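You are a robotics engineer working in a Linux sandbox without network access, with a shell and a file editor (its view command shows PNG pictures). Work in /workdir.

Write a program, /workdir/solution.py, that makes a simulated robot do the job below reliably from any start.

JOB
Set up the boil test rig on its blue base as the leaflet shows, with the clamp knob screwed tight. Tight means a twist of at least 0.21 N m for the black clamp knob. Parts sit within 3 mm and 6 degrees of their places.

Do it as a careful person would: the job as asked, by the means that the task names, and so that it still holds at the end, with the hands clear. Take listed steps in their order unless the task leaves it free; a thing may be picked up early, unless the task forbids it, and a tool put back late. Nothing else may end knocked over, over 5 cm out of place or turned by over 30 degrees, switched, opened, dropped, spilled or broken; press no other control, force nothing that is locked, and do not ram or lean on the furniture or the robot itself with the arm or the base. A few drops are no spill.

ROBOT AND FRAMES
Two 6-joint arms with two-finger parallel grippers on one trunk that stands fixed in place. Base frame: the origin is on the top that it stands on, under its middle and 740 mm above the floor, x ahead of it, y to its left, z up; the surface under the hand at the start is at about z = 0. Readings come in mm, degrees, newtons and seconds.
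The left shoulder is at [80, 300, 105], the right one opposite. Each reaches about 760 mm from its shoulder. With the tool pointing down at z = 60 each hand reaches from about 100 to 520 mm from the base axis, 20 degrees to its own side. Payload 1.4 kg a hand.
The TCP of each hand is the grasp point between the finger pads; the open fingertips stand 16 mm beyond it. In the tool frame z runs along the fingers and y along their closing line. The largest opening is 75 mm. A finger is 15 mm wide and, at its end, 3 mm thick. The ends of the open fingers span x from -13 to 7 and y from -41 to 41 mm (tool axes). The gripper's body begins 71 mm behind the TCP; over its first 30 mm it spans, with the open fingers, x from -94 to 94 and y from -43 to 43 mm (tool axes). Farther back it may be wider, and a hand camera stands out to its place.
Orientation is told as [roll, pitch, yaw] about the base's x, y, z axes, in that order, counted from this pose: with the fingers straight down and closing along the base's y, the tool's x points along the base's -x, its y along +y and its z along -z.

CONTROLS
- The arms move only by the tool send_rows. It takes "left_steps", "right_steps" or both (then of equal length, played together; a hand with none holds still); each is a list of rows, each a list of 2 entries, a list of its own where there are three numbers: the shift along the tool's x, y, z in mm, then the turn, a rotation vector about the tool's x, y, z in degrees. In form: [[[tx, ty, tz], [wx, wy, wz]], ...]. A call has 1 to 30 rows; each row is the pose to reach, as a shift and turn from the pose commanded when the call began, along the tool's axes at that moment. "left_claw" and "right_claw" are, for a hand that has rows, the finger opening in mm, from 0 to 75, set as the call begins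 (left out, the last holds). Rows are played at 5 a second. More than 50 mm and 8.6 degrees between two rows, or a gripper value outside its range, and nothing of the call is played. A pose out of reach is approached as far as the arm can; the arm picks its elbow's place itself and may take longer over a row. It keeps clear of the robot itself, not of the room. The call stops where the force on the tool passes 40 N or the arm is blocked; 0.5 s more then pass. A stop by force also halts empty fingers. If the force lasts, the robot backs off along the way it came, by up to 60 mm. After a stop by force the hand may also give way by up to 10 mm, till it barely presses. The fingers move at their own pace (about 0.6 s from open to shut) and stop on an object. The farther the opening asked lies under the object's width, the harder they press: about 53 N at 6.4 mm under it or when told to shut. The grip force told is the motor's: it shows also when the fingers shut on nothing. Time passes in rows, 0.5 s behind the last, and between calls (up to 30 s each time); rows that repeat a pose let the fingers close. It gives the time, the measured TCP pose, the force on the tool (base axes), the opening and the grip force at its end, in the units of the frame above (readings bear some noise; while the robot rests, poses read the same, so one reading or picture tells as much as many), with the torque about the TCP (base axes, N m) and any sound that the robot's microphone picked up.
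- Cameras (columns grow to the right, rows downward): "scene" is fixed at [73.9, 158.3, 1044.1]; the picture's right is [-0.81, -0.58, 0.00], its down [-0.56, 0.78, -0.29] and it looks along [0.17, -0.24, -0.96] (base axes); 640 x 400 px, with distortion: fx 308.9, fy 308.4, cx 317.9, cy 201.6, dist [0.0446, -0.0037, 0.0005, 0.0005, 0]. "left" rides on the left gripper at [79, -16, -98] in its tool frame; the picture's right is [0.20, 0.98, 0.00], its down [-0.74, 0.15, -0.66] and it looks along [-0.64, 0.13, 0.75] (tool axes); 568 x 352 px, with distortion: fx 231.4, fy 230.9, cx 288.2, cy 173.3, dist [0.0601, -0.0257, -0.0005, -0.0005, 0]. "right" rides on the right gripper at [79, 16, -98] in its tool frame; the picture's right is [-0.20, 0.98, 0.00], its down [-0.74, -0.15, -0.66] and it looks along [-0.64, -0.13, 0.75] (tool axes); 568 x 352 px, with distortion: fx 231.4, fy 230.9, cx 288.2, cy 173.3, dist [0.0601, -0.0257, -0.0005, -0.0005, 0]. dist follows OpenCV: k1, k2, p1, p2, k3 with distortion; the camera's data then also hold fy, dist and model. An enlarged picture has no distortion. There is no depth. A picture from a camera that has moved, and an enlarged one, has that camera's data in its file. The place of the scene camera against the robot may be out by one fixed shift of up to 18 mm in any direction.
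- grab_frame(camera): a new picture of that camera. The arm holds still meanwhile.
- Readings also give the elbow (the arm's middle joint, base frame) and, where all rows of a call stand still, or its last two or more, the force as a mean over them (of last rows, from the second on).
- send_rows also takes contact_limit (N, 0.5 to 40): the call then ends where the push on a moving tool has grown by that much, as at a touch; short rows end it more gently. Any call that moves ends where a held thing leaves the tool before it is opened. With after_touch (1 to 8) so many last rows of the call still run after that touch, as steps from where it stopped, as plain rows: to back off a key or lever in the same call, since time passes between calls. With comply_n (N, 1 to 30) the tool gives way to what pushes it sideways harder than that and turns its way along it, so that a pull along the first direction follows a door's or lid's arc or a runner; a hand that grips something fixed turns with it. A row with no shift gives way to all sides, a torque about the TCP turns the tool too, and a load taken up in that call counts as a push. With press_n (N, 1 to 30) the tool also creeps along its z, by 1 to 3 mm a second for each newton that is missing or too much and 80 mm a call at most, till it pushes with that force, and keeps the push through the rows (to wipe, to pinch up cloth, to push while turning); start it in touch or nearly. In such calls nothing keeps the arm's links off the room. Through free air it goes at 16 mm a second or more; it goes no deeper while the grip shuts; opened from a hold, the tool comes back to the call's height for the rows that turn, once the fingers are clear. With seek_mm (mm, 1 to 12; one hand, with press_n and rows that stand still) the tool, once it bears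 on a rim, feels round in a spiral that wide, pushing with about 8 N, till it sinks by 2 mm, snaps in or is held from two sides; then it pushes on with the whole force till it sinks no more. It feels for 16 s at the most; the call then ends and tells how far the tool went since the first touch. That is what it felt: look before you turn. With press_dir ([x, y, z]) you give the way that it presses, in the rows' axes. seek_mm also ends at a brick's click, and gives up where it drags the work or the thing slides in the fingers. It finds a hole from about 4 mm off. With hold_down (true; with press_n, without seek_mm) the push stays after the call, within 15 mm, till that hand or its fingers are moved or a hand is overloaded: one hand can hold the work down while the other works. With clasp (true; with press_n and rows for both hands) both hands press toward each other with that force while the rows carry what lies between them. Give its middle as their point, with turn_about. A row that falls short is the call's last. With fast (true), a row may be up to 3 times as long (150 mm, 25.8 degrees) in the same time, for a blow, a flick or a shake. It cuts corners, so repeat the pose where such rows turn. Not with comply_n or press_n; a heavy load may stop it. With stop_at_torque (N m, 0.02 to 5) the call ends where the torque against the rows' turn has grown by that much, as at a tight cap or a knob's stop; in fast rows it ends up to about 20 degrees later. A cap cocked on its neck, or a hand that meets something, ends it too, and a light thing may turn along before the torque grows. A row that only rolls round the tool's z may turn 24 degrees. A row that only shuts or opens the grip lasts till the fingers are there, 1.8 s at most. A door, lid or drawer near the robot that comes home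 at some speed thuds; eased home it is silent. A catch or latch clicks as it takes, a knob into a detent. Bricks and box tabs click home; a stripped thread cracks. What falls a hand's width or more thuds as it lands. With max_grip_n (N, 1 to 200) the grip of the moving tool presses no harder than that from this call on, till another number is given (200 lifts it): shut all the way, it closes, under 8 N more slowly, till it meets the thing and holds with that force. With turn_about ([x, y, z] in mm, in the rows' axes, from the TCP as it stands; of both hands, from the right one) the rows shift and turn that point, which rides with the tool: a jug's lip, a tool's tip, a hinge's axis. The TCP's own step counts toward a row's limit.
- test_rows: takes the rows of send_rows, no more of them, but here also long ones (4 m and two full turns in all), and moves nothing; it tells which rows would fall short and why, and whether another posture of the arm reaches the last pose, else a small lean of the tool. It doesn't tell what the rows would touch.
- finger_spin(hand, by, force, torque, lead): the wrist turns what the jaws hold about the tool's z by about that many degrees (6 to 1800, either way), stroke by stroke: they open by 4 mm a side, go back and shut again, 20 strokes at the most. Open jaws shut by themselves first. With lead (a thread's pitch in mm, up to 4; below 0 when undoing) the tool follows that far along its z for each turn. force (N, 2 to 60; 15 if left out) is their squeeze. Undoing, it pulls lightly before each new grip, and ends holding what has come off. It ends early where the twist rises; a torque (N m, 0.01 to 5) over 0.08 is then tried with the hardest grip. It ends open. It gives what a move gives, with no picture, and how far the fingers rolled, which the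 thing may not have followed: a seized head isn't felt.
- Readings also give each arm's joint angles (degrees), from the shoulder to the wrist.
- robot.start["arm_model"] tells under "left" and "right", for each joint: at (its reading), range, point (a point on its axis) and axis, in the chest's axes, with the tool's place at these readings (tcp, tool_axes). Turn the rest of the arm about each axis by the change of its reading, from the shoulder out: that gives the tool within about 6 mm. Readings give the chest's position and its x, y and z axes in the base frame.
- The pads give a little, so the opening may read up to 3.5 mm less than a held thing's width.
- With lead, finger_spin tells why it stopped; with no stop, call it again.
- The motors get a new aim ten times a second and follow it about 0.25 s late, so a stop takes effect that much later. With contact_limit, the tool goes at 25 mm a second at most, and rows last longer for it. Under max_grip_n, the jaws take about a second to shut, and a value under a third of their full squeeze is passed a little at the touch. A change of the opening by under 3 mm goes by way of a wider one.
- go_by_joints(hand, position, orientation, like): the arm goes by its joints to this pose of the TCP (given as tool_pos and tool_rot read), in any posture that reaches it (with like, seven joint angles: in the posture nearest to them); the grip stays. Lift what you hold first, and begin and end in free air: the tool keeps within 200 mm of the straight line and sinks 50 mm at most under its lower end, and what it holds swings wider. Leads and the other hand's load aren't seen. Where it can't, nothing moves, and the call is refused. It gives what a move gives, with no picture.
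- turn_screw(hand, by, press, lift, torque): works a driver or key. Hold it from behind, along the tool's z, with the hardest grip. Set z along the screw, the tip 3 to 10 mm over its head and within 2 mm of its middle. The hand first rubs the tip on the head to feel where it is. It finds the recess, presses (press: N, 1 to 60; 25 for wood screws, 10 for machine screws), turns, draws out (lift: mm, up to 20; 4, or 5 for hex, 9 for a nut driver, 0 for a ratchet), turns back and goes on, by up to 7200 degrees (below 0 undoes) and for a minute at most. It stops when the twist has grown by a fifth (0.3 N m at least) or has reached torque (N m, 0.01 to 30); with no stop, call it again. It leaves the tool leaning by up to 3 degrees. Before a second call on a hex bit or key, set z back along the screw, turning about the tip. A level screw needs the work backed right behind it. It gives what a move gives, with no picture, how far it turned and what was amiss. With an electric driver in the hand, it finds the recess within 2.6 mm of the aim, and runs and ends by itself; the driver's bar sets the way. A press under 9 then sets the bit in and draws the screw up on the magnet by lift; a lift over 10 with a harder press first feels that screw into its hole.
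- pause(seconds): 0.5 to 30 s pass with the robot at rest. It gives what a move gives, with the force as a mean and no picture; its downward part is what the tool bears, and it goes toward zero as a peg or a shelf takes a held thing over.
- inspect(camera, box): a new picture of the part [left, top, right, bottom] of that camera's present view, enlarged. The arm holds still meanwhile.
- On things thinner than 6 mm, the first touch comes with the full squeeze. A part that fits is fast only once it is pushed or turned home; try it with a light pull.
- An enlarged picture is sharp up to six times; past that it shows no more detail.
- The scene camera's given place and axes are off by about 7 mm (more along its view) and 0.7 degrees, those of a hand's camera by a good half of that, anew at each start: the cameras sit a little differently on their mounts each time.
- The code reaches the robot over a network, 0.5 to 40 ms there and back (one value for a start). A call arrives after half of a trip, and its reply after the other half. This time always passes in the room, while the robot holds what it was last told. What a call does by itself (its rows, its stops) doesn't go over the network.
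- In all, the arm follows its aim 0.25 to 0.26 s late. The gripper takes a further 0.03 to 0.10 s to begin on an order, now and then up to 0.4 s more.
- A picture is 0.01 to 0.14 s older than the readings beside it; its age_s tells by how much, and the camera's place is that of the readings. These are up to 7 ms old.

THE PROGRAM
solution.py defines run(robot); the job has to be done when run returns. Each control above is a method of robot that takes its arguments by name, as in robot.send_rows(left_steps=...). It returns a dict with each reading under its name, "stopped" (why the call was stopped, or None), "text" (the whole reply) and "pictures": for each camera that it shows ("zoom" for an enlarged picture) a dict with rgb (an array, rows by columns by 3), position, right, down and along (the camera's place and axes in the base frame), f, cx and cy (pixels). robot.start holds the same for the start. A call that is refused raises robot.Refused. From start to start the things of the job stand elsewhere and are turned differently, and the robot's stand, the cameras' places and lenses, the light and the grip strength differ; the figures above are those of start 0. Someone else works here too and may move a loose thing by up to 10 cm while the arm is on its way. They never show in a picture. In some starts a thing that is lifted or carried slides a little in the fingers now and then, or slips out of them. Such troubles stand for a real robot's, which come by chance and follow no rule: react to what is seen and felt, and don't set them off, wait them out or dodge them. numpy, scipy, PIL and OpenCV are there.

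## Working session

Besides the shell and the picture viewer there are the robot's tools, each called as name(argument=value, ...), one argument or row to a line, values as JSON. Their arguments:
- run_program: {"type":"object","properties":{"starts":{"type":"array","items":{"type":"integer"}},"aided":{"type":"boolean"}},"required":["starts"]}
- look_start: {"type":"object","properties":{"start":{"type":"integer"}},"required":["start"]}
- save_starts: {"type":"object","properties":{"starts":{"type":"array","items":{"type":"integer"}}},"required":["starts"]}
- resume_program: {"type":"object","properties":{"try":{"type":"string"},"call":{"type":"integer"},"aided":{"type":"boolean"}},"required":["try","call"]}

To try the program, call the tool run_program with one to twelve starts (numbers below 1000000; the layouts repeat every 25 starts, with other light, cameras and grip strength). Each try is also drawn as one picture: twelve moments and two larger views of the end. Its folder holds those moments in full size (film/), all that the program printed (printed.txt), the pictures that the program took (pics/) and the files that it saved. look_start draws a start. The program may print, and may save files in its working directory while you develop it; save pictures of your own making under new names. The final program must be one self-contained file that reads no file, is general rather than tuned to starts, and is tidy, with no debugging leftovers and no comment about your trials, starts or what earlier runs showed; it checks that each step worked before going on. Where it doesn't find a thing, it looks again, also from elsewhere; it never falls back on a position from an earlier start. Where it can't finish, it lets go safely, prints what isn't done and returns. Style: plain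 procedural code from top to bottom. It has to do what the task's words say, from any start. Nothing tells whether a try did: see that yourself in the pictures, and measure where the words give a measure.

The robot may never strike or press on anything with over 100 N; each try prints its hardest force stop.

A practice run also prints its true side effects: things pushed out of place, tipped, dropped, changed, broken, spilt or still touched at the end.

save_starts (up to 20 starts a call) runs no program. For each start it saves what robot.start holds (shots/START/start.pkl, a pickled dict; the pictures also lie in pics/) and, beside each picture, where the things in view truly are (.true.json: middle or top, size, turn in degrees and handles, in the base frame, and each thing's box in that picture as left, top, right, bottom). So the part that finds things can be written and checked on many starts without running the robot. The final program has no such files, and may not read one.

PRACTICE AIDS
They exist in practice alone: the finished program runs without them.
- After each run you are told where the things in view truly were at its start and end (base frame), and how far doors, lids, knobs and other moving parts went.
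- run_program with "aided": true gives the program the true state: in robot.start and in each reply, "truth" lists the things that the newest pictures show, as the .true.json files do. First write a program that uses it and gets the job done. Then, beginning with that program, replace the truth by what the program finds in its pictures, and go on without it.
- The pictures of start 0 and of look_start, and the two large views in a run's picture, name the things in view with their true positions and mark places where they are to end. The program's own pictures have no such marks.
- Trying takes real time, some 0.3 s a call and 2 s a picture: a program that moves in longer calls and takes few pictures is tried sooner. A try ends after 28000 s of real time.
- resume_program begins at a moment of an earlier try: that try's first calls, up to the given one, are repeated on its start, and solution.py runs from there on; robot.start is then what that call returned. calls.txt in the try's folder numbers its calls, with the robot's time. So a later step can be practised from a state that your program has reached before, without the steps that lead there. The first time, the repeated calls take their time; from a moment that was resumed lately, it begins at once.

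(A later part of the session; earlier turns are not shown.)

```bash
cd /workdir; cat src/f_motion.py src/g_view.py
```

```text
# ---------------------------------------------------------------- moving the arms
# The readings are off by what calibration finds: the joints' offsets and their sag, a shift and tilt of the whole
# arm, and the camera's seat. Plans are made in true postures and turned into read ones to be played.

OFFSETS, SAG, FOOT_SEAT, CAMERA_SEAT = slice(0, 6), slice(6, 12), slice(12, 18), slice(18, 24)
USUAL_ERROR = np.array([0.0] * 6 + [0, 0.04, 0.12, 0.3, 0.65, 0] + [0.0] * 12)
ERROR_SPREAD = np.array([0.4, 0.6, 0.8, 3.5, 2, 3] + [0.001, 0.03, 0.05, 0.2, 0.3, 0.001]
                        + [20, 12, 8, 1, 1.5, 1] + [4.0] * 3 + [0.4] * 3)
JOINT_PLAY = np.array([0, 0.16, 0, 0, 0.12, 0])
STICTION = np.array([0.05, 0.12, 0.14, 0.65, 0.5, 0.5])
NARROW = 10.0


def joint_errors(error, q):
    frames = chain(np.eye(4), q)
    screws = joint_screws(frames)
    load = weight_torques(frames, screws)
    return error[OFFSETS] + error[SAG] * load + JOINT_PLAY * np.tanh(load / 0.05) + np.linalg.inv(screws) @ error[FOOT_SEAT]


def true_tool(arm, error, q):
    return chain(arm.foot, q + joint_errors(error, q))[-1]


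def read_joints(job, arm):
    return joint_reading(arm.hand, job.reading)


def tool_pose(job, arm):
    return true_tool(arm, arm.error, read_joints(job, arm))


def posture(job, arm):
    q = read_joints(job, arm)
    return q + joint_errors(arm.error, q)


def as_read(arm, q):
    """The readings at which the arm truly has these postures."""
    goal = chain(arm.foot, q)[-1]
    read = solve_joints(arm.foot @ nudge(arm.error[FOOT_SEAT], np.zeros(3)), goal) - arm.error[OFFSETS]
    for _ in range(3):
        read = np.clip(read, LOWEST - 4, HIGHEST + 4)
        read = solve_joints(arm.foot, goal @ inverse(true_tool(arm, arm.error, read)) @ chain(arm.foot, read)[-1])
    return np.clip(read, LOWEST - 4, HIGHEST + 4)


def room_of(arm, q):
    """The joint room of postures, in truth and as the robot reads them; less near the robot itself and where it once could not get."""
    read = as_read(arm, q)
    room = np.min([joint_room(q), joint_room(read), np.interp(own_clearance(arm, q), (-20, -4, 4, 26), (-9, 0, 1.3, 16))]
                  + [(sweep(q, barred) - 35) / 4 for barred in arm.barred], 0)
    return np.where(sweep(read + joint_errors(arm.error, read), q) < 2, room, -9)


def opening_of(job, arm):
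    return job.reading[arm.hand + "_grip_width"]


def rest(job, seconds=0.5):
    job.reading, job.at_rest = job.robot.pause(seconds=seconds), True


def play(job, arm, aims, claw=None):
    """Send the joints through the aims; tells whether they got through without a stop."""
    options = {} if claw is None else {arm.hand + "_claw": float(np.clip(claw, 0, WIDEST))}
    aims, arm.meant, job.at_rest = np.clip(aims, LOWEST - 1.5, HIGHEST + 1.5), None, False
    aims = np.vstack([np.linspace(arm.aim, aims[0], 2 + int(sweep(arm.aim, aims[0]) / 25))[1:-1], aims])
    for first in range(0, len(aims), 30):
        part = aims[first:first + 30]
        poses = chain(FOOT[arm.hand], np.vstack([arm.aim, part]))[-1]
        rows = [[step[:3, 3].tolist(), rotvec_of(step[:3, :3]).tolist()] for step in inverse(poses[0]) @ poses[1:]]
        job.reading = job.robot.send_rows(**{arm.hand + "_steps": rows}, **options)
        job.stopped = job.reading["stopped"]
        if job.stopped or "short by" in job.reading["text"]:
            rest(job)
            arm.aim, arm.way, arm.slack = read_joints(job, arm), np.zeros(6), np.zeros(6)
            arm.barred += [] if job.stopped else [posture(job, arm)]
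            return False
        arm.aim = part[-1]
    return True


def paced(arm, postures, mm, degrees):
    """Pick aims from a fine run of postures, starting and ending gently, and slowly where the readings' error changes fast."""
    q = as_read(arm, postures)
    poses = chain(np.eye(4), q)[-1]
    turns = np.linalg.norm(rotvec_of(poses[1:, :3, :3] @ np.swapaxes(poses[:-1, :3, :3], 1, 2)), axis=1)
    shifts = np.linalg.norm(np.diff(poses[:, :3, 3], axis=0), axis=1)
    joints, errors = (np.abs(np.diff(values, axis=0)).max(1) for values in (q, postures - q))
    cost = np.cumsum(np.max([shifts / mm, turns / degrees, joints / 9, np.minimum(errors, 1) / 0.6], 0))
    shares = np.cumsum([0.45] + [1.0] * math.ceil(cost[-1] - 0.8) + [0.35])
    return q[[*np.minimum(np.searchsorted(cost, shares / shares[-1] * cost[-1]) + 1, len(q) - 1)[:-1], -1]]


def tool_groups(arm, opening):
    """The balls that ride on the tool, with those of what it holds."""
    load = [np.column_stack([apply(arm.hold, arm.load.kind.skin), np.full(len(arm.load.kind.skin), 3.0)])] if arm.load else []
    return hand_balls(arm, opening) + load


def transit_stack(job, arm):
    other = other_arm(job, arm)
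    load = moved(tool_pose(job, other) @ other.hold, other.load.kind.blocks) if other.load else []
    return stacked(supports(job) + obstacles(job) + arm_blocks(other, posture(job, other), opening_of(job, other)) + load)


def anchor(job, arm):
    """Rows only add up, so the robot's aim can stray from the one kept here; this sets it anew."""
    T = chain(FOOT[arm.hand], arm.aim)[-1]
    angles = Rotation.from_matrix(T[:3, :3] @ TOOL_DOWN).as_euler("xyz", degrees=True)
    try:
        job.reading = job.robot.go_by_joints(hand=arm.hand, position=T[:3, 3].tolist(), orientation=angles.tolist(),
                                             like=job.reading[arm.hand + "_joint angles"])
    except job.robot.Refused:
        arm.aim = read_joints(job, arm)


def forget(job, thing, place, news):
    """The thing is gone; the search for it is to begin at this place."""
    job.things.remove(thing)
    job.last_place = place
    raise Trouble(f"the {thing.kind.name} {news}")


def check_hold(job, arm):
    if arm.load and (opening_of(job, arm) < max(arm.held_width - 3, 0.3) or "left the tool" in str(job.stopped)):
        thing, arm.load = arm.load, None
        forget(job, thing, apply(tool_pose(job, arm), PINCH) * (1, 1, 0), "slipped out of the fingers")


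def travel(job, arm, goal, claw=None):
    """Go to a posture through free air, above all that may lie loose."""
    groups = tool_groups(arm, max(opening_of(job, arm), claw or 0))
    route = find_path(job, arm, posture(job, arm), goal, groups, transit_stack(job, arm))
    fine = np.vstack([np.linspace(a, b, 3 + int(sweep(a, b) / 2)) for a, b in zip(route, route[1:])])
    aims = paced(arm, fine, *((30, 6) if arm.load else (40, 7.2)))
    done = play(job, arm, np.vstack([aims, aims[-1]]), claw)
    check_hold(job, arm)
    if not done or sweep(read_joints(job, arm), aims[-1]) > 45:
        arm.aim = read_joints(job, arm)
        raise Trouble(f"the {arm.hand} arm did not get through")
    arm.way = np.clip((route[-1] - route[-2]) / (2 * STICTION), -1, 1)
    if sweep(read_joints(job, arm), arm.aim) > 7.5:
        anchor(job, arm)


def go_home(job, arm):
    if sweep(posture(job, arm), arm.home) > 40:
        travel(job, arm, arm.home)


def follow(job, arm, path):
    """Move the aim as the joints change along a run of true postures; it keeps its lead, and leaps the stiction of a joint that turns back."""
    aims, aim = [], arm.aim
    for change in np.diff(as_read(arm, path), axis=0):
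        way = np.clip(arm.way + change / (0.5 * STICTION), -1, 1)
        aim, arm.way = aim + change + STICTION * (way - arm.way), way
        aims.append(aim)
    return play(job, arm, np.array(aims))


def trace(job, arm, poses):
    """Move the tool as from the first of these poses through the others, wherever it is held to now."""
    return follow(job, arm, solve_joints(arm.foot, np.array(poses)))


def glide(job, arm, T, step=20.0):
    """Steer the tool straight to a true pose, by at most so many millimetres a row.

    Only a part of the last glide's miss is made good, or the soft joints would hunt. A wrist joint that would turn back
    by only a little stays put; the three big joints then bring the pinch, or the foot of what is held, to its place.
    """
    now, point = tool_pose(job, arm), apply(arm.hold, arm.load.kind.foot) if arm.load else PINCH
    if arm.meant is not None:
        now = between(now, true_tool(arm, arm.error, arm.meant), 0.35)
    shares = np.linspace(0, 1, 1 + max(1, math.ceil(max(np.divide(gap(now, T), (step, min(step / 2.5, 5)))))))
    path = solve_joints(arm.foot, np.array([between(now, T, share) for share in shares]))
    move = path[-1] - path[0]
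    spared = np.where((move * arm.way <= 0) & (np.abs(move) < 1.1 * STICTION) & (np.arange(6) > 2), -move, 0)
    slopes = (apply(chain(arm.foot, path[-1] + 0.01 * np.eye(6))[-1], point) - apply(T, point)).T / 0.01
    spared[:3] = -np.linalg.solve(slopes[:, :3], slopes @ spared)
    path += shares[:, None] * spared
    done = follow(job, arm, np.vstack([path, path[-1], path[-1]]))
    arm.meant = as_read(arm, path[-1]) if done else None
    return done


def relax(job, arm):
    """Bring the aim back to the lead that it had in free air, so that the hand presses on nothing."""
    play(job, arm, (read_joints(job, arm) + arm.slack)[None])


def set_claw(job, arm, opening):
    play(job, arm, np.array([arm.aim] * 2), opening)


# ---------------------------------------------------------------- taking pictures

def camera_pose(arm, error, q):
    return true_tool(arm, error, q) @ arm.given_mount @ nudge(error[CAMERA_SEAT], np.zeros(3))


def look(job, arm, points=None):
    """A picture from this hand's camera, enlarged to the points if any are given."""
    if not job.at_rest:
        rest(job)
    q, size = read_joints(job, arm), arm.lens["size"]
    C = camera_pose(arm, arm.error, q)
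    middle, half = size / 2, size / 2
    if points is not None:
        flat = (project(arm.lens, apply(inverse(C), points)) - arm.lens["centre"]).clip(-size, size) / arm.lens["f"]
        uv = flat * (1 + arm.bulge * (flat ** 2).sum(1, keepdims=True).clip(0, 0.6)) * arm.lens["f"] + arm.lens["centre"]
        half = np.clip((np.ptp(uv, axis=0) / size).max(), 1 / 5.5, 1) * size / 2
        middle = np.clip((uv.min(0) + uv.max(0)) / 2, half, size - half)
    frame = [int(round(v)) for v in (*(middle - half), *(middle + half))]
    pic = picture_of(job.robot.inspect(camera=arm.hand, box=frame)["pictures"]["zoom"])
    return {**pic, "pose": C, "joints": q, "arm": arm, "grippers": grippers_of(job)}


def grippers_of(job):
    return [(gripper_mesh(opening_of(job, arm)), tool_pose(job, arm)) for arm in job.arms.values()]


def corners_around(centre, half):
    return np.array(centre) + np.array(half) * [(x, y, z) for x in (-1, 1) for y in (-1, 1) for z in (-1, 1)]


def outlooks(job, arm, middle):
    """Postures from all around that have the point in the picture beyond the fingertips, with the camera's pose in each."""
    side, slant, distance, roll, u, v = job.dice.uniform((0, 3, 170, 0, -35, -32), (360, 70, 560, 360, 35, -3), (30000, 6)).T
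    R = spin(Z, side) @ spin(X, 180 - slant) @ spin(Z, roll)
    C = pose(middle - distance[:, None] * R[:, :, 2], R @ spin(X, v) @ spin(Y, u))
    T = C @ inverse(arm.given_mount)
    q = solve_joints(arm.foot, T)
    keep = (joint_room(q) > 9) & (np.abs(q[:, 4]) < 62) & (wrist_reach(q) > LEAST_WRIST_REACH + 45) & (T[:, 2, 3] > 95) & (C[:, 0, 3] > 20)
    return q[keep], C[keep]


def in_the_open(lens, points):
    """Which points lie in the picture and clear of the nearly shut fingers?"""
    u, v = np.moveaxis(project(lens, points) - lens["centre"], -1, 0) / lens["f"]
    return in_frame(lens, points, 14) & ((v < -0.2) | (np.abs(u) > 0.3 + 0.75 * v))


def blocked(eye, points, blocks):
    """Which lines of sight from the eye to the points pass through a block, or close by it?"""
    hit, rays = np.zeros(len(points), bool), (points - eye).astype(np.float32).T
    for P, half, _ in blocks:
        start, ways = (eye - P[:3, 3]) @ P[:3, :3], P[:3, :3].T.astype(np.float32) @ rays + 1e-6
        a, b = ((side * (half + 2) - start).astype(np.float32)[:, None] / ways for side in (-1, 1))
        hit |= np.maximum(np.minimum(a, b).max(0), 0) < np.minimum(np.maximum(a, b).min(0), 1)
    return hit


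def best_views(job, arms, points, liking, without=None, keep_off=(), margin=MARGIN, checks=40):
    """Free postures that show the points, as (arm, posture), best first; liking rates postures and eyes."""
    rated = []
    for arm in arms:
        q, C = outlooks(job, arm, points.mean(0))
        if not len(q):
            continue
        shown = in_the_open(arm.lens, (points - C[:, None, :3, 3]) @ C[:, :3, :3]).mean(1)
        score = 6 * shown + liking(arm, q, C[:, :3, 3]) - sweep(q, posture(job, arm)) / 1500
        best = np.argsort(-score)[:600]
        other = other_arm(job, arm)
        idle = arm_blocks(other, other.home if len(arms) > 1 else posture(job, other), opening_of(job, other))
        room = arm_clearance(arm, q[best], hand_balls(arm, NARROW), stacked([OVER_LOOSE_PARTS, *obstacles(job), *idle, *keep_off]), margin)
        for k in best[(room >= margin) & (room_of(arm, q[best]) > 3)][:checks]:
            hiding = obstacles(job, without) + idle + arm_blocks(arm, q[k])[4:]
            rated.append((score[k] - 6 * blocked(C[k, :3, 3], points, hiding).mean(), arm, q[k]))
    return [(arm, q) for _, arm, q in sorted(rated, key=lambda entry: -entry[0])]


def take_view(job, views, clear_other=True):
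    """Go to the first of the views that there is a way to; gives the arm."""
    for arm, q in views[:4]:
        try:
            if clear_other:
                go_home(job, other_arm(job, arm))
            if sweep(q, posture(job, arm)) > 20:
                travel(job, arm, q, NARROW)
            return arm
        except Trouble:
            continue
    raise Trouble("no place to look from")


def elevation(ways):
    return np.degrees(np.arcsin(unit(ways)[..., 2]))


def from_above(pic, middle, half, scale):
    """The level square around middle as the camera would see it looking straight down, at scale mm a pixel."""
    eye, steps = pic["pose"][:3, 3], np.arange(-int(half / scale), int(half / scale) + 1) * scale
    spots = middle + np.stack(np.meshgrid(steps, -steps, [0]), -1)[:, :, 0]
    seen = apply(inverse(pic["pose"]), spots)
    return {"tone": sample(pic["tone"], project(pic, seen)), "shown": in_frame(pic, seen, 1), "spots": spots, "scale": scale,
            "pose": pose(eye, np.diag([1.0, -1, -1])), "f": (eye - middle)[2] / scale, "centre": (eye - spots[0, 0])[:2] * [1, -1] / scale}


def sights_of(job, pics, *without):
    """What fit_pose needs of pictures: also the things that may stand in the way."""
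    blockers = [(thing.kind.shape, thing.pose) for thing in job.things if thing not in without]
    return [(pic, pic["pose"], blockers + pic["grippers"]) for pic in pics]


def slid(pic, T, middle, pixels):
    """The pose swung about the camera so that its middle moves by these pixels."""
    seen = apply(inverse(pic["pose"]) @ T, middle)
    swing = np.degrees(np.cross(unit(seen), unit(seen + np.append(pixels, 0) * seen[2] / pic["f"])))
    return turned(T, pic["pose"][:3, :3] @ swing, pic["pose"][:3, 3])


# ---------------------------------------------------------------- the blue base and calibration

BOARD_TOP = 9.0
# Straight ahead of the shoulder, pointing down, the fingertips lie within millimetres of their reading.
WORK_POSTURES = np.array([(0, 25, -16, 81, 0, 0), (0, -2, 30, 62, 0, 0)], float)


def fit_base(pics, T, pixels):
    """The base's pose near T as these pictures from one place show it."""
    sights = [(pic, pic["pose"], pic["grippers"]) for pic in pics]
    shifts = [best_shifts(pics[0], BASE, [inverse(pics[0]["pose"]) @ T], pixels, shrink)[0][1] for shrink in (2, 4)]
    fits = [fit_pose(BASE.shape, slid(pics[0], T, BASE.middle, shift), sights[:1], held_by(15, 4), (14, 8, 4, 2.5), 500) for shift in shifts]
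    best = max(fits, key=lambda fit: fit.share)
    fine = fit_pose(BENCH, best.pose, sights, held_by(15, 4), (6, 3.5, 2), 1200)
    return Record(pose=fine.pose, share=best.share, in_view=best.in_view, told=fine.told)


def spot_base(pic):
    """Look for a blue plate of the right size on a ground of another colour; gives the best fit."""
    top = from_above(pic, np.array([370, 0, BOARD_TOP + 14]), 620, 6.0)
    blue, shown = top["tone"][..., 2] - top["tone"][..., 0], top["shown"] & (np.abs(top["spots"][..., 0] - 370) < 330)
    blue[~shown] = np.median(blue[shown])
    u, v = np.meshgrid(np.arange(-150, 151, 6), np.arange(150, -151, -6))
    guesses = []
    for yaw in range(0, 180, 12):
        c, s = heading(yaw)[:2]
        out = np.maximum(np.abs(c * u + s * v) - 67, np.abs(c * v - s * u) - 100)
        inside, around = out < 0, (out > 0) & (out < 28)
        score = cv2.filter2D(blue, -1, (inside / inside.sum() - around / around.sum()).astype(np.float32))
        guesses.append((score.max(), *top["spots"].reshape(-1, 3)[score.argmax(), :2], yaw))
    fits = [fit_base([pic], pose((x, y, BOARD_TOP), turn(Z * (yaw + flip))), 14)
            for _, x, y, yaw in sorted(guesses)[-3:] for flip in (0, 90, 180, 270)]
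    return max(fits, key=lambda fit: fit.share * min(fit.in_view, 0.3))


def add_sighting(job, pic, T, told):
    """Keep where a picture showed the base, and work out anew the arms' errors and the base's place."""
    doubt = np.linalg.inv(told + held_by(20, 5)) + np.diag([0.5] * 3 + [0.12] * 3) ** 2
    pic["arm"].sightings.append((pic["joints"], inverse(pic["pose"]) @ T, np.linalg.cholesky(np.linalg.inv(doubt)).T))
    arms = [arm for arm in job.arms.values() if arm.sightings]
    data = [[np.array(column) for column in zip(*arm.sightings)] for arm in arms]
    middle = BENCH["middle"]

    def misses(x):
        base, seen_off, usual_off = pose((*x[:2], BOARD_TOP), turn(Z * x[2])), [], []
        for arm, error, (q, seen, weight) in zip(arms, x[3:].reshape(len(arms), -1), data):
            off = inverse(camera_pose(arm, error, q) @ seen) @ base
            seen_off.append((weight @ np.hstack([apply(off, middle) - middle, rotvec_of(off[:, :3, :3])])[..., None])[..., 0])
            tips_off = true_tool(arm, error, WORK_POSTURES) - chain(FOOT[arm.hand], WORK_POSTURES)[-1]
            usual_off += [(error - USUAL_ERROR) / ERROR_SPREAD, tips_off[:, :3, 3].ravel() / 4]
        return np.concatenate([np.vstack(seen_off).ravel()] + usual_off)

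    x = np.concatenate([job.base.pose[:2, 3], [bearing(job.base.pose[:3, 0])], *(arm.error for arm in arms)])
    count = sum(len(arm.sightings) for arm in arms)
    for round_number in range(5):
        miss = misses(x)
        slopes = np.column_stack([misses(x + 0.01 * step) - miss for step in np.eye(len(x))]) / 0.01
        weight = np.ones(len(miss))
        if round_number > 1:
            weight[:6 * count] = np.repeat(1 / np.sqrt(1 + (miss[:6 * count].reshape(-1, 6) ** 2).mean(1) / 2), 6)
        x -= np.linalg.lstsq(slopes * weight[:, None], miss * weight, rcond=None)[0]
    job.bench = job.base.pose = pose((*x[:2], BOARD_TOP), turn(Z * x[2]))
    for arm, error in zip(arms, x[3:].reshape(len(arms), -1)):
        arm.error = error


def find_base(job):
    """Look over the bench from high up, from one place after another, and again where a part of the blue base shows, till most of it does."""
    for x, y in 2 * [(320, 0), (320, -250), (320, 250), (200, 0), (450, 0)]:
        points = corners_around((x, y, 0), (130, 280, 0))

        def liking(arm, q, eyes):
            lowest = np.minimum(eyes[:, 2], chain(arm.foot, q)[-1][:, 2, 3])
            return elevation(eyes - points.mean(0)) / 30 - (lowest < 320) * 9 - (eyes[:, 0] > 330) * 9

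        for _ in range(3):
            arm = take_view(job, best_views(job, list(job.arms.values()), points, liking, margin=40))
            fit = spot_base(look(job, arm))
            if fit.share < 0.56:
                break
            if fit.in_view > 0.7:
                job.bench = pose((*fit.pose[:2, 3], BOARD_TOP), turn(Z * bearing(fit.pose[:3, 0])))
                job.base = new_thing(job, BASE, job.bench)
                return arm
            points = corners_around(fit.pose[:3, 3] + 40 * Z, (80, 110, 40))
    raise Trouble("the blue base was not found")


def calibrate(job, arm, wanted=7):
    """See the base from postures as unlike as can be, first from safely high up."""
    for _ in range(2 * wanted):
        known = len(arm.sightings)
        if known >= wanted:
            return
        points = apply(job.base.pose, [(x, y, 5) for x in (-75, 75) for y in (-108, 108)] + [(*POST, 100), (*POST, 180)])

        def liking(_, q, eyes):
            ways, tips = eyes - points[:4].mean(0), chain(arm.foot, q)[-1][:, :3, 3]
            fresh = np.min([np.linalg.norm((q - seen) / (25, 25, 25, 25, 35, 70), axis=1) for seen in arm.visited] or [0], 0)
            risky = (tips[:, 2] < (300 if known < 2 else 170)) | (tips[:, 0] > job.base.pose[0, 3] + 110) | (wrist_reach(q) < 160)
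            return np.minimum(fresh, 3) * 0.6 - np.abs(np.linalg.norm(ways, axis=1) - 330) / 250 - (elevation(ways) < 32) * 3 - risky * 9

        take_view(job, best_views(job, [arm], points, liking, job.base, margin=40 if known < 2 else 22, checks=6))
        arm.visited.append(posture(job, arm))
        rest(job, 2.0 if known < 3 else 0.5)
        pics = [look(job, arm, points.mean(0) + (1.6 if known < 2 else 1.15) * (points - points.mean(0))), look(job, arm)]
        fit = fit_base(pics, job.base.pose, pics[0]["f"] * (0.22 if known < 2 else 0.05))
        if fit.share > 0.56:
            add_sighting(job, pics[0], fit.pose, fit.told)
            job.wide_views += pics[1:] if known >= 2 else []
    if len(arm.sightings) < 4:
        raise Trouble(f"the {arm.hand} camera could not be calibrated")


def find_leaflet(job):
    """Try the sheet's outline all along the back of the board; unless it is found, all that strip is avoided.

    The frame printed on it can pass for its lower edge, so it is taken to stand no farther back than it can.
    """
    sights, level = sights_of(job, job.wide_views), held_by((15, 15, 1), (0.3, 0.3, 2))
    starts = [job.base.pose @ pose((200, y, -BOARD_TOP)) for y in range(-300, 301, 20)]
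    best = max((fit_pose(LEAFLET.shape, T, sights, level, (16, 8, 3), 120) for T in starts), key=lambda fit: fit.evidence)
    if best.share > 0.48:
        x, y, _ = (inverse(job.bench) @ best.pose)[:3, 3]
        job.leaflet = new_thing(job, LEAFLET, job.bench @ pose((min(x, 203), y, -BOARD_TOP)))


def new_thing(job, kind, T, belief=0.0):
    job.things.append(Record(kind=kind, pose=T, belief=belief, held=False, seated=kind in (BASE, LEAFLET)))
    return job.things[-1]


def new_job(robot):
    arms = {}
    for hand, side in zip(HANDS, (1, -1)):
        shot, aim = robot.start["pictures"][hand], joint_reading(hand, robot.start)
        C = pose(shot["position"], Rotation.from_matrix(np.column_stack([shot["right"], shot["down"], shot["along"]])).as_matrix())
        arms[hand] = Record(hand=hand, aim=aim, way=np.zeros(6), slack=np.zeros(6), foot=FOOT[hand], error=USUAL_ERROR.copy(), sightings=[], visited=[],
                            given_mount=inverse(chain(FOOT[hand], aim)[-1]) @ C,
                            lens={key: picture_of(shot)[key] for key in ("f", "centre", "size")}, bulge=shot["dist"][0],
                            home=np.array([side * 5.0, -36, 12, 66, 0, 0]), meant=None, barred=[], load=None, hold=None, rig=None)
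        fingers, palm = hand_balls(arms[hand], WIDEST)
        arms[hand].hull = np.vstack([fingers[::3], palm[:-9], palm[-1] - [0, 0, 0, 6]]).astype(np.float32)
    return Record(robot=robot, reading=robot.start, arms=arms, dice=np.random.default_rng(0), things=[], base=None, bench=None, leaflet=None, wide_views=[],
                  mounted=[], tight=False, at_rest=True, stopped=None, last_place=None, stops=[], direct=True, setbacks=0, leeway=1.0,
                  watched_from=np.zeros(3))


def park_arms(job):
    """Turn the arms' homes away from the rig."""
    for arm in job.arms.values():
        side = np.sign(arm.foot[1, 3])
        arm.home[0] = side * np.interp(side * job.base.pose[1, 3], (-60, 180), (0, 50))


def raise_hands(job):
    """Lean each arm back from where it stands, which lifts its hand, and then fold it."""
    for arm in job.arms.values():
        q = posture(job, arm)
        play(job, arm, paced(arm, np.linspace(q, q - [0, 22, 0, 0, 0, 0], 80), 40, 7))
        go_home(job, arm)
```

```bash
cd /workdir; cat src/h_survey.py src/i_plan.py
```

```text
# ---------------------------------------------------------------- finding the loose parts

PLATE = BASE.blocks[0]


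def beyond(job, points, flat):
    """How far the points lie outside the board or the plate, along its x and y."""
    return np.abs(apply(inverse((job.bench if flat is BOARD else job.base.pose) @ flat[0]), points)[..., :2]) - flat[1][:2]


def rim_of(flat):
    P, half, _ = flat
    return [(shifted(P, side * (half + 1) * axis - Z), half * (1 - axis) + 2 * axis - Z, 0.0) for axis in (X, Y) for side in (-1, 1)]


def known_blocks(job, *without):
    """All that is accounted for; after a setback a part may have come to lie on the plate, so only its rim is."""
    if not job.setbacks:
        return obstacles(job, *without)
    return obstacles(job, job.base, *without) + moved(job.base.pose, BASE.blocks[1:] + rim_of(PLATE))


def ground_height(job, points):
    return sum(2 * flat[1][2] * np.clip(-0.3 - beyond(job, points, flat).max(-1) / 3, 0, 1) for flat in (BOARD, PLATE))


def settled(job, kind, T, eye):
    """The poses moved along the line of sight till the part touches what is under it."""
    for _ in range(2):
        skin, way = apply(T, kind.skin), eye - apply(T, kind.middle)
        T = shifted(T, way / way[..., 2:] * (ground_height(job, skin) - skin[..., 2]).max(-1, keepdims=True))
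    return T


def leanings(job, spot, radius):
    """The turns by which a part at this spot may lean off the board's edge."""
    out, turns = beyond(job, spot, BOARD), [np.eye(3)]
    for k in np.flatnonzero((np.abs(out) < radius) & (out.max() < radius)):
        outward = job.bench[:3, k] * np.sign(apply(inverse(job.bench @ BOARD[0]), spot)[k])
        turns += [turn(np.cross(Z, outward) * angle) for angle in (8, 16, 25)]
    return np.array(turns)


def colours_around(job, pic, middle):
    """Lines of sight on a grid around the point, and the colours that they meet, freed of the light's cast."""
    eye, steps = pic["pose"][:3, 3], np.linspace(-65, 65, 40)
    rays = middle - eye + np.stack(np.meshgrid(steps, steps), -1).reshape(-1, 2) @ pic["pose"][:3, :2].T
    rays = np.vstack([middle - eye, rays[in_frame(pic, rays @ pic["pose"][:3, :3])]])
    tones = sample(pic["tone"], project(pic, rays @ pic["pose"][:3, :3])[None])[0]
    colours = tones @ np.array([[1 / 3, 1, 0], [1 / 3, -1, 1], [1 / 3, 0, -1]])
    under = GROUND_COLOURS[np.round(ground_height(job, on_ground(eye, rays)) / 11).astype(int)]
    return Record(eye=eye, rays=rays, colours=colours - np.median(colours - under, 0))


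def on_ground(eye, rays):
    return eye - unit(rays) * (eye[2] - 3) / np.minimum(unit(rays)[..., 2:], -0.1)


def colour_miss(kind, colours):
    return np.linalg.norm((colours - COLOURS[kind]) / ((0.4, 0.07, 0.11) + 0.14 * np.abs(COLOURS[kind])), axis=-1)


def colour_under(kind, T, grid):
    on = hidden(kind.shape, apply(inverse(T), grid.eye), apply(inverse(T), grid.eye + 2 * grid.rays))
    return np.median(grid.colours[on], 0) if on.any() else np.full(3, 9.0)


def fit_lying(job, pic, kind, T):
    """Fit a part that lies on the bench."""
    C = pic["pose"]
    per_mm = pic["f"] / norm(apply(T, kind.middle) - C[:3, 3])
    pixels = per_mm * max(4, kind.radius / 7)
    for reach in ((pixels, pixels / 2), (pixels / 3, max(2.0, 0.7 * per_mm))):
        T = settled(job, kind, T, C[:3, 3])
        tilt = 8 if len(leanings(job, apply(T, kind.middle), kind.radius)) > 1 else 2
        back = np.kron(np.eye(2), T[:3, :3])
        fit = fit_pose(kind.shape, T, [(pic, C, [])], back.T @ held_by((6, 6, 1.5), (tilt, tilt, 8)) @ back, reach, 260)
        T = fit.pose
    return fit


def guesses_at(job, pic, kind, seed):
    """A few unlike poses near the seed at which the kind's edges match best."""
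    eye, span = pic["pose"][:3, 3], kind.radius + 8
    turns = (leanings(job, seed, 1.6 * kind.radius)[:, None] @ kind.lies).reshape(-1, 3, 3)
    poses = settled(job, kind, pose(seed - turns @ kind.middle, turns), eye)
    top = from_above(pic, seed, 2.3 * span, max(kind.radius / 50, 0.5))
    scores, shifts = (np.array(column) for column in zip(*best_shifts(top, kind, inverse(top["pose"]) @ poses, span / top["scale"], 2)))
    poses = shifted(poses, shifts @ top["pose"][:3, :2].T * (eye - apply(poses, kind.middle))[:, 2:] / top["f"])
    skins, guesses = apply(poses, kind.skin[::5]), []
    while len(guesses) < 6 and scores.max() > 0:
        guesses.append(poses[scores.argmax()])
        scores[np.linalg.norm(skins - skins[scores.argmax()], axis=2).mean(1) < 0.2 * kind.radius] = 0
    return guesses


def overlaps(job, kind, T):
    """Would a part at this pose take up the room of something known?"""
    return clearance(apply(T, kind.core)[None], [0.0], stacked(obstacles(job, job.base)), 1)[0] < 0


def identify(job, arm, seed, kinds):
    """Look closely at the seed; gives the fit, with its kind, that best accounts for the edges and colours there, or None."""
    pic = with_clear_cells(job, look(job, arm, corners_around(seed, (100, 100, 0))), rim_of(BOARD))
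    grid, fits = colours_around(job, pic, seed), []
    near = np.linalg.norm(grid.rays - grid.rays[0], axis=1) < 26
    for kind in kinds:
        if (colour_miss(kind, grid.colours[near]) < 2).sum() > 3:
            for T in guesses_at(job, pic, kind, seed):
                if colour_miss(kind, colour_under(kind, T, grid)) < 4:
                    fit = fit_lying(job, pic, kind, T)
                    fit.kind, fit.miss = kind, colour_miss(kind, colour_under(kind, fit.pose, grid))
                    tipped = abs(angle_between(fit.pose[:3, 2], Z) - angle_between(kind.lies[0][:, 2], Z))
                    fit.trust = (1, 0.8, 0.7)[round(tipped / 90)] / (1 + fit.miss ** 2 / 5)
                    fit.belief = fit.trust * (fit.share - CHANCE) * fit.in_view ** 0.5
                    fits.append(fit)
    fits = [fit for fit in fits if fit.in_view > min(fit.kind.radius / 45, 0.4) and fit.trust * fit.evidence > 17
            and fit.belief > 0.11 and not overlaps(job, fit.kind, fit.pose)]
    return max(fits, key=lambda fit: fit.trust * fit.evidence * (1.5 if lacking(job, fit.kind) else 1), default=None)


def on_show(job, pic, points, blocks):
    """Which points does the picture show, with neither the arms nor these blocks in the way?"""
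    eye, arm, other = pic["pose"][:3, 3], pic["arm"], other_arm(job, pic["arm"])
    seen = in_frame(pic, apply(inverse(pic["pose"]), points), 0)
    shape, tool = pic["grippers"][HANDS.index(arm.hand)]
    seen[seen] = ~hidden(shape, apply(inverse(tool), eye), apply(inverse(tool), points[seen]))
    arms = arm_blocks(other, posture(job, other), opening_of(job, other)) + arm_blocks(arm, posture(job, arm))[4:]
    seen[seen] = ~blocked(eye, points[seen], blocks + arms)
    return seen


def with_clear_cells(job, pic, board_parts):
    uv = np.stack(np.meshgrid(*(np.arange(0, size, CELL) for size in pic["size"]), indexing="ij"), -1) + (CELL - 1) / 2
    rays = np.concatenate([uv - pic["centre"], np.full(uv.shape[:2] + (1,), pic["f"])], -1) @ pic["pose"][:3, :3].T
    points = on_ground(pic["pose"][:3, 3], rays)
    clear = on_bench(job, points)
    clear[clear] = on_show(job, pic, points[clear], known_blocks(job) + moved(job.bench, board_parts))
    return {**pic, "clear": cv2.erode(clear.astype(np.uint8), np.ones((2, 2))) > 0}


def on_bench(job, points):
    x, y, _ = np.moveaxis(points - job.bench[1, 3] * Y, -1, 0)
    return (x > -45) & (x < job.bench[0, 3] + 400) & (y > -575) & (y < 600)


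def seeds_in(job, pic):
    """Places on the bench where sharp edges run several ways and nothing known accounts for them, strongest first."""
    eye = pic["pose"][:3, 3]
    corners = [block(corner, (5, 5, 4)) for corner in corners_around(BOARD[0][:3, 3], BOARD[1] * (1, 1, 0))[::2]]
    top = from_above(with_clear_cells(job, pic, corners), np.append(eye[:2], 14), min(1.6 * eye[2], 480), 1.5)
    shown = cv2.erode((top["shown"] & (elevation(eye - top["spots"]) > 32)).astype(np.uint8), np.ones((3, 3)))
    sharp = top["tone"] - cv2.GaussianBlur(top["tone"], (0, 0), 2.0)
    gx, gy = (cv2.Sobel(sharp, cv2.CV_32F, dx, 1 - dx, scale=0.25) for dx in (1, 0))
    xx, xy, yy = (gx * gx).sum(2), (gx * gy).sum(2), (gy * gy).sum(2)
    xx, xy, yy = [cv2.GaussianBlur(part * shown / (xx + yy + 0.07 ** 2), (0, 0), 8) for part in (xx, xy, yy)]
    crossing = (xx + yy - np.hypot(xx - yy, 2 * xy)) / 2
    peaks = (crossing == cv2.dilate(crossing, np.ones((21, 21)))) & (crossing > 0.055)
    return top["spots"][peaks][np.argsort(-crossing[peaks])]


def loose(job, kind=None):
    return [thing for thing in job.things if not thing.seated and not thing.held and kind in (None, thing.kind)]


def lacking(job, kind):
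    """Are more of this kind wanted than are known to lie about?"""
    return len(loose(job, kind)) < [step.kind for step in LEAFLET_STEPS[len(job.mounted):]].count(kind)


def scan(job, arm, doubted=None):
    """Take in anew all loose parts that this hand's camera shows, and the doubted one in any case; gives its picture."""
    wide, wanted = look(job, arm), [step.kind for step in LEAFLET_STEPS[len(job.mounted):]]
    eye, kinds = wide["pose"][:3, 3], [kind for kind in COLOURS if kind in wanted]
    job.things = [thing for thing in job.things if thing.seated or thing.kind in wanted]
    stale = [thing for thing in loose(job) if thing is doubted or (
        thing.kind in kinds and elevation(eye - thing.pose[:3, 3]) > 40
        and on_show(job, wide, apply(thing.pose, 1.15 * thing.kind.skin), obstacles(job, thing)).all())]
    job.things = [thing for thing in job.things if thing not in stale]
    known, unnamed = len(job.things), []
    for seed in seeds_in(job, wide):
        if not blocked(eye, np.array([2 * seed - eye]), [b for t in job.things[known:] for b in moved(t.pose, t.kind.blocks)])[0]:
            fit = identify(job, arm, seed, kinds)
            if fit:
                new_thing(job, fit.kind, fit.pose, fit.belief)
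            else:
                unnamed.append(2 * seed - eye)
    for thing in stale:
        if all(norm(thing.pose[:3, 3] - other.pose[:3, 3]) > 20 for other in job.things[known:]):
            fit = identify(job, arm, apply(thing.pose, thing.kind.middle), [thing.kind])
            if fit:
                new_thing(job, fit.kind, fit.pose, fit.belief)
            elif blocked(eye, np.reshape(unnamed, (-1, 3)), moved(thing.pose, thing.kind.blocks)).any():
                job.things.append(thing)
    return wide


def bench_spots(job):
    """A grid over the part of the table where loose things can lie within reach."""
    spots = np.array([(x, y, 15.0) for x in range(-10, 640, 25) for y in range(-525, 576, 25)]) + job.bench[1, 3] * Y
    spots[:, 2] = np.maximum(ground_height(job, spots) + 6, 15)
    near = np.min([np.linalg.norm(spots - foot[:3, 3], axis=1) for foot in FOOT.values()], 0) < 600
    return spots[near & (clearance(spots[:, None], [0.0], stacked(known_blocks(job, *loose(job))), 20) > 12)]


def survey(job, spots, done, side=0 * X):
    """Look over the spots, view by view, till done() holds; side tilts the choice of views to one side."""
    while len(spots) and not done():
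        apart = np.linalg.norm(spots[:, None] - spots, axis=2)
        middle = spots[((apart < 150).sum(1) - np.linalg.norm(spots - job.base.pose[:3, 3], axis=1) / 12).argmax()]
        away = np.linalg.norm(spots - middle, axis=1)

        def liking(arm, q, eyes):
            ways = eyes - middle
            return np.minimum(elevation(ways), 72) / 12 - np.abs(np.linalg.norm(ways, axis=1) - 400) / 100 + 4 * unit(ways) @ side

        try:
            arm = take_view(job, best_views(job, list(job.arms.values()), job.dice.permutation(spots[away < 190])[:24], liking, checks=10))
            pic = scan(job, arm)
            seen = on_show(job, pic, spots, obstacles(job, *loose(job))) & (elevation(pic["pose"][:3, 3] - spots) > 40)
        except Trouble:
            seen = away < 80
        spots = spots[~seen & (away > 45)]


# ---------------------------------------------------------------- choosing holds
# A part is taken and set down along an upright line. Where no one hold serves both its place and its seat, it is
# set down on the bench another way round and taken again.

LEANS = np.arange(-180, 180, 7.5)
TAKE_GAP, RELEASE_GAP = 13.0, 6.0
BENCH_RISES = np.array([45.0, 25, 12, 0])
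REGRIP_COST = 4.0


def holds_of(arm, kind):
    """All ways to hold a kind: the tool's pose in the part's frame, the width between the pads, and a cost."""
    if arm.hand not in kind.holds:
        found = []
        for point, way, width, merit in kind.grips:
            axes = way @ np.array([tool_axes(0, lean) for lean in LEANS])
            tools = pose(point - axes @ PINCH, axes)
            fingers, palm = (clearance(apply(tools, balls[:, :3]), balls[:, 3], stacked(kind.blocks), 8) for balls in hand_balls(arm, width + 4))
            found += [(tool, width, -merit) for tool in tools[(fingers > 0.3) & (palm > 6)]]
        kind.holds[arm.hand] = Record(**dict(zip(("tools", "widths", "costs"), map(np.array, zip(*found)))))
    return kind.holds[arm.hand]


def upward(tools):
    """The way that is nearest to straight up and lies along the pads."""
    closing = tools[..., :3, 1]
    return unit(Z - closing[..., 2:] * closing)


def strain(arm, q, width, spread, stacks):
    """How awkward and how tight these postures are: nothing at best, endless where they cannot be had.

    The stacks are what lies under the hand, what the open hand must keep clear of, and what the shut fingers must.
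    """
    (fingers, palm), shut = hand_balls(arm, min(width + spread, WIDEST)), hand_balls(arm, width)[0]
    under, around = (arm_clearance(arm, q, [fingers, palm + [0, 0, 0, 2]], stack, enough) for stack, enough in zip(stacks, (3, 6)))
    around = np.minimum(around, 2 * clearance(apply(chain(arm.foot, q)[-1], shut[:, :3]), shut[:, 3], stacks[2], 3) + 1)
    room = room_of(arm, q)
    cost = (np.interp(room, (0.5, 4, 8, 16), (9, 3, 1, 0)) + np.interp(under, (-1, 1, 3), (6, 0.8, 0))
            + np.interp(around, (-3, 0, 2, 6), (24, 6, 1.5, 0)) + np.interp(wrist_reach(q), (80, 170), (1.5, 0))
            + np.interp(np.abs(q[:, 4]), (45, 75), (0, 1.5)))
    return np.where((room > 0.5) & (under > -1) & (around > -3), cost, np.inf)


def ways_at(job, arm, thing, holds, T, rises=BENCH_RISES, spread=TAKE_GAP, drop=0, slant=0.5, stroke=0):
    """For each hold, the best way to have the thing at T or at a pose just like it: cost, tool pose, and the rise left over.

    A round thing may be asked to turn clockwise from there by so many degrees of stroke.
    """
    other = other_arm(job, arm)
    around = obstacles(job, thing) + arm_blocks(other, other.home, NARROW)
    stacks = stacked(supports(job)), stacked(around + (moved(T, thing.kind.blocks) if spread == TAKE_GAP else [])), stacked(around)
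    tools = T @ thing.kind.same[:, None] @ holds.tools
    costs, left = np.full(tools.shape[:2], np.inf), np.zeros(tools.shape[:2])
    upright = (np.abs(tools[..., 2, 1]) < slant) & (tools[..., 2, 2] < 0.1)
    for width in np.unique(holds.widths):
        i, k = np.nonzero(upright & (holds.widths == width))
        q = solve_joints(arm.foot, shifted(tools[i, k, None], rises[:, None] * upward(tools[i, k, None])))
        camera = apply(tools[i, k], arm.given_mount[:3, 3])[:, 2]
        near = (joint_room(q[:, rises >= drop]) > 0.5).all(1) & (camera + drop > 20)
        if near.any():
            i, k, q = i[near], k[near], q[near]
            along = strain(arm, q.reshape(-1, 6), width, spread, stacks).reshape(len(q), -1)
            worst = np.maximum.accumulate(along, 1) + np.where(rises <= drop, 0.08 * rises.clip(0), np.inf)
            lean = np.degrees(np.arctan2(-tools[i, k, 2, 0], -tools[i, k, 2, 2]))
            costs[i, k] = worst.min(1) + np.abs(lean - 22) / 60 + 3 * np.abs(tools[i, k, 2, 1])
            left[i, k] = rises[worst.argmin(1)]
    costs = np.max([np.roll(costs, k, 0) for k in range(1 + stroke * ROUND // 360)], 0)
    best = costs.argmin(0), np.arange(len(holds.widths))
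    return Record(costs=costs[best], tools=tools[best], left=left[best])


def receiver(job, step):
    return next(thing for thing in job.things if thing.seated and thing.kind is step.onto)


def place_of(job, step):
    """Where the step's part belongs for now; till it is clamped, the pot ring droops with all that it bears."""
    if step.kind not in (POT, LID, BUNG):
        return job.base.pose @ step.place
    level = job.base.pose @ PLACES[POT_RING]
    ring = next(thing for thing in job.mounted if thing.kind is POT_RING)
    droop = rotvec_of((inverse(level) @ ring.pose)[:3, :3]) * Y
    return level @ pose(R=turn(droop)) @ inverse(PLACES[POT_RING]) @ step.place


def seat_of(job, step):
    """Where the step's part goes in the thing that takes it; within the play that it has there, toward its true place."""
    on, place = receiver(job, step).pose @ step.seat, place_of(job, step)
    way = (place[:3, 3] - on[:3, 3]) * [1, 1, 0]
    return pose(on[:3, 3] + unit(way) * min(norm(way), 0.6), place[:3, :3])


def ways_to_seat(job, arm, thing, holds, step):
    """As ways_at, along the whole way in.

    A hold far to the side of what goes in is of no use here, and one that hides the thermometer's tip from the camera is poor.
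    """
    rises = np.unique(np.r_[0:step.drop + 1:4, 8:step.entry + 10:16, step.entry + 26])[::-1].astype(float)
    ways = ways_at(job, arm, thing, holds, seat_of(job, step), rises, RELEASE_GAP, step.drop)
    ways.costs[np.linalg.norm(apply(holds.tools, PINCH)[:, :2], axis=1) > 60] = np.inf
    if step.kind is THERMOMETER:
        ways.costs += 6 * blocked(THERMOMETER.foot, apply(holds.tools, arm.given_mount[:3, 3]), THERMOMETER.blocks[1:])
    return ways


def free_places(job, thing, turns):
    """The thing in these turns on level bench, at a few spots that have room around them."""
    kind, stack, spots = thing.kind, stacked(obstacles(job, thing)), bench_spots(job)
    liking = clearance(spots[:, None], [0.0], stack, kind.radius + 45) - np.abs(spots[:, 0] - 270) / 5 - np.abs(spots[:, 1]) / 8
    liking += job.dice.uniform(0, 6 * job.setbacks, len(spots)) - 100 * (np.abs(beyond(job, spots, BOARD).max(1)) < 25)
    places = []
    for _ in range(8):
        spot = spots[liking.argmax()]
        liking -= 1000 * (np.linalg.norm(spots - spot, axis=1) < 100)
        poses = settled(job, kind, pose(spot - turns @ kind.middle, turns), spot + 1e5 * Z)
        skins = apply(poses, kind.skin)
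        places += list(poses[(np.ptp(ground_height(job, skins), axis=1) < 0.5) & (clearance(skins, [0.0], stack, 20) > 14)])
    return places


def rate_stops(job, thing, onward):
    """Poses at which to let the thing go on the bench, each with what it costs to go on from there, cheapest first.

    It may be let go tilted, to tip into its rest: a little if it can lie on its side, steeply if it is flat and lies wrong.
    """
    kind, stops = thing.kind, []
    tips = [(12, 0)] if kind not in FLAT else [(40, 0), (58, 0), (58, 18), (66, 36), (66, 56)] if thing.pose[2, 2] < 0.5 else []
    turns = kind.lies[::4][kind.lies[::4, 2, 2] > (0.9 if kind in FLAT else -0.1)]
    axes = [heading(h) for h in range(0, 360, 30 if len(kind.same) >= ROUND else 90)]
    for T in free_places(job, thing, turns) if kind is not SCREEN else []:
        cost = min((ways_at(job, arm, thing, holds_of(arm, kind), T, slant=0.1).costs + holds_of(arm, kind).costs + costs).min()
                   for arm, costs in onward.items())
        cost = REGRIP_COST + min(cost, 25 + abs(T[1, 3]) / 100 + job.dice.uniform(0, 3))
        stops.append((cost, T))
        for angle, rise in tips:
            tilted = np.array([T @ pose(R=turn(axis * angle)) for axis in axes if abs(T[2, :3] @ axis) < 0.1])
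            stops += [(cost + 1 + (angle + 2 * rise) / 24, S) for S in shifted(settled(job, kind, tilted, T[:3, 3] + 1e5 * Z), rise * Z)]
    return sorted(stops, key=lambda stop: stop[0])


def best_stop(job, arm, thing, holds, limit=np.inf):
    """The cheapest of the rated stops that one of the holds can reach, if under the limit: cost, hold and tool pose."""
    best = limit, None, None
    for cost, T in job.stops:
        if cost + holds.costs.min(initial=np.inf) < best[0]:
            ways = ways_at(job, arm, thing, holds, T, slant=0.8 if thing.kind in FLAT and T[2, 2] < 0.9 else 0.1)
            totals = cost + holds.costs + ways.costs
            if totals.min() < best[0]:
                best = totals.min(), totals.argmin(), ways.tools[totals.argmin()]
    return best


def plan_take(job, thing, step, in_place):
    """The arm, the tool's pose and the width with which to take the thing, on to its seat or to a stop on the bench.

    In place, it is at its seat already and only has to be set right.
    """
    options, onward, best = [], {}, Record(cost=np.inf)
    for arm in job.arms.values():
        holds = holds_of(arm, thing.kind)
        taking = ways_at(job, arm, thing, holds, thing.pose)
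        onward[arm] = np.zeros(len(holds.costs)) if in_place else ways_to_seat(job, arm, thing, holds, step).costs
        taking.costs += job.dice.uniform(0, min(job.setbacks, 5) / 2, len(taking.costs))
        eyes = apply(taking.tools, arm.given_mount[:3, 3]) + 20 * Z
        taking.costs += 3 * blocked(apply(thing.pose, thing.kind.middle), eyes, obstacles(job, thing))
        able = np.isfinite(taking.costs)
        options.append((arm, taking.tools[able], onward[arm][able],
                        Record(tools=holds.tools[able], widths=holds.widths[able], costs=(holds.costs + taking.costs)[able])))
    for arm, tools, seating, holds in options:
        for tool, width, cost in zip(tools, holds.widths, holds.costs + seating):
            if cost < best.cost:
                best = Record(arm=arm, tool=tool, width=width, cost=cost, direct=True, in_place=in_place)
    job.stops = rate_stops(job, thing, onward) if best.cost > 2.5 * REGRIP_COST and not in_place else []
    for arm, tools, _, holds in options:
        cost, k, _ = best_stop(job, arm, thing, holds, best.cost)
        if k is not None:
            best = Record(arm=arm, tool=tools[k], width=holds.widths[k], cost=cost, direct=False, in_place=False)
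    best.stops = job.stops
    return best
```

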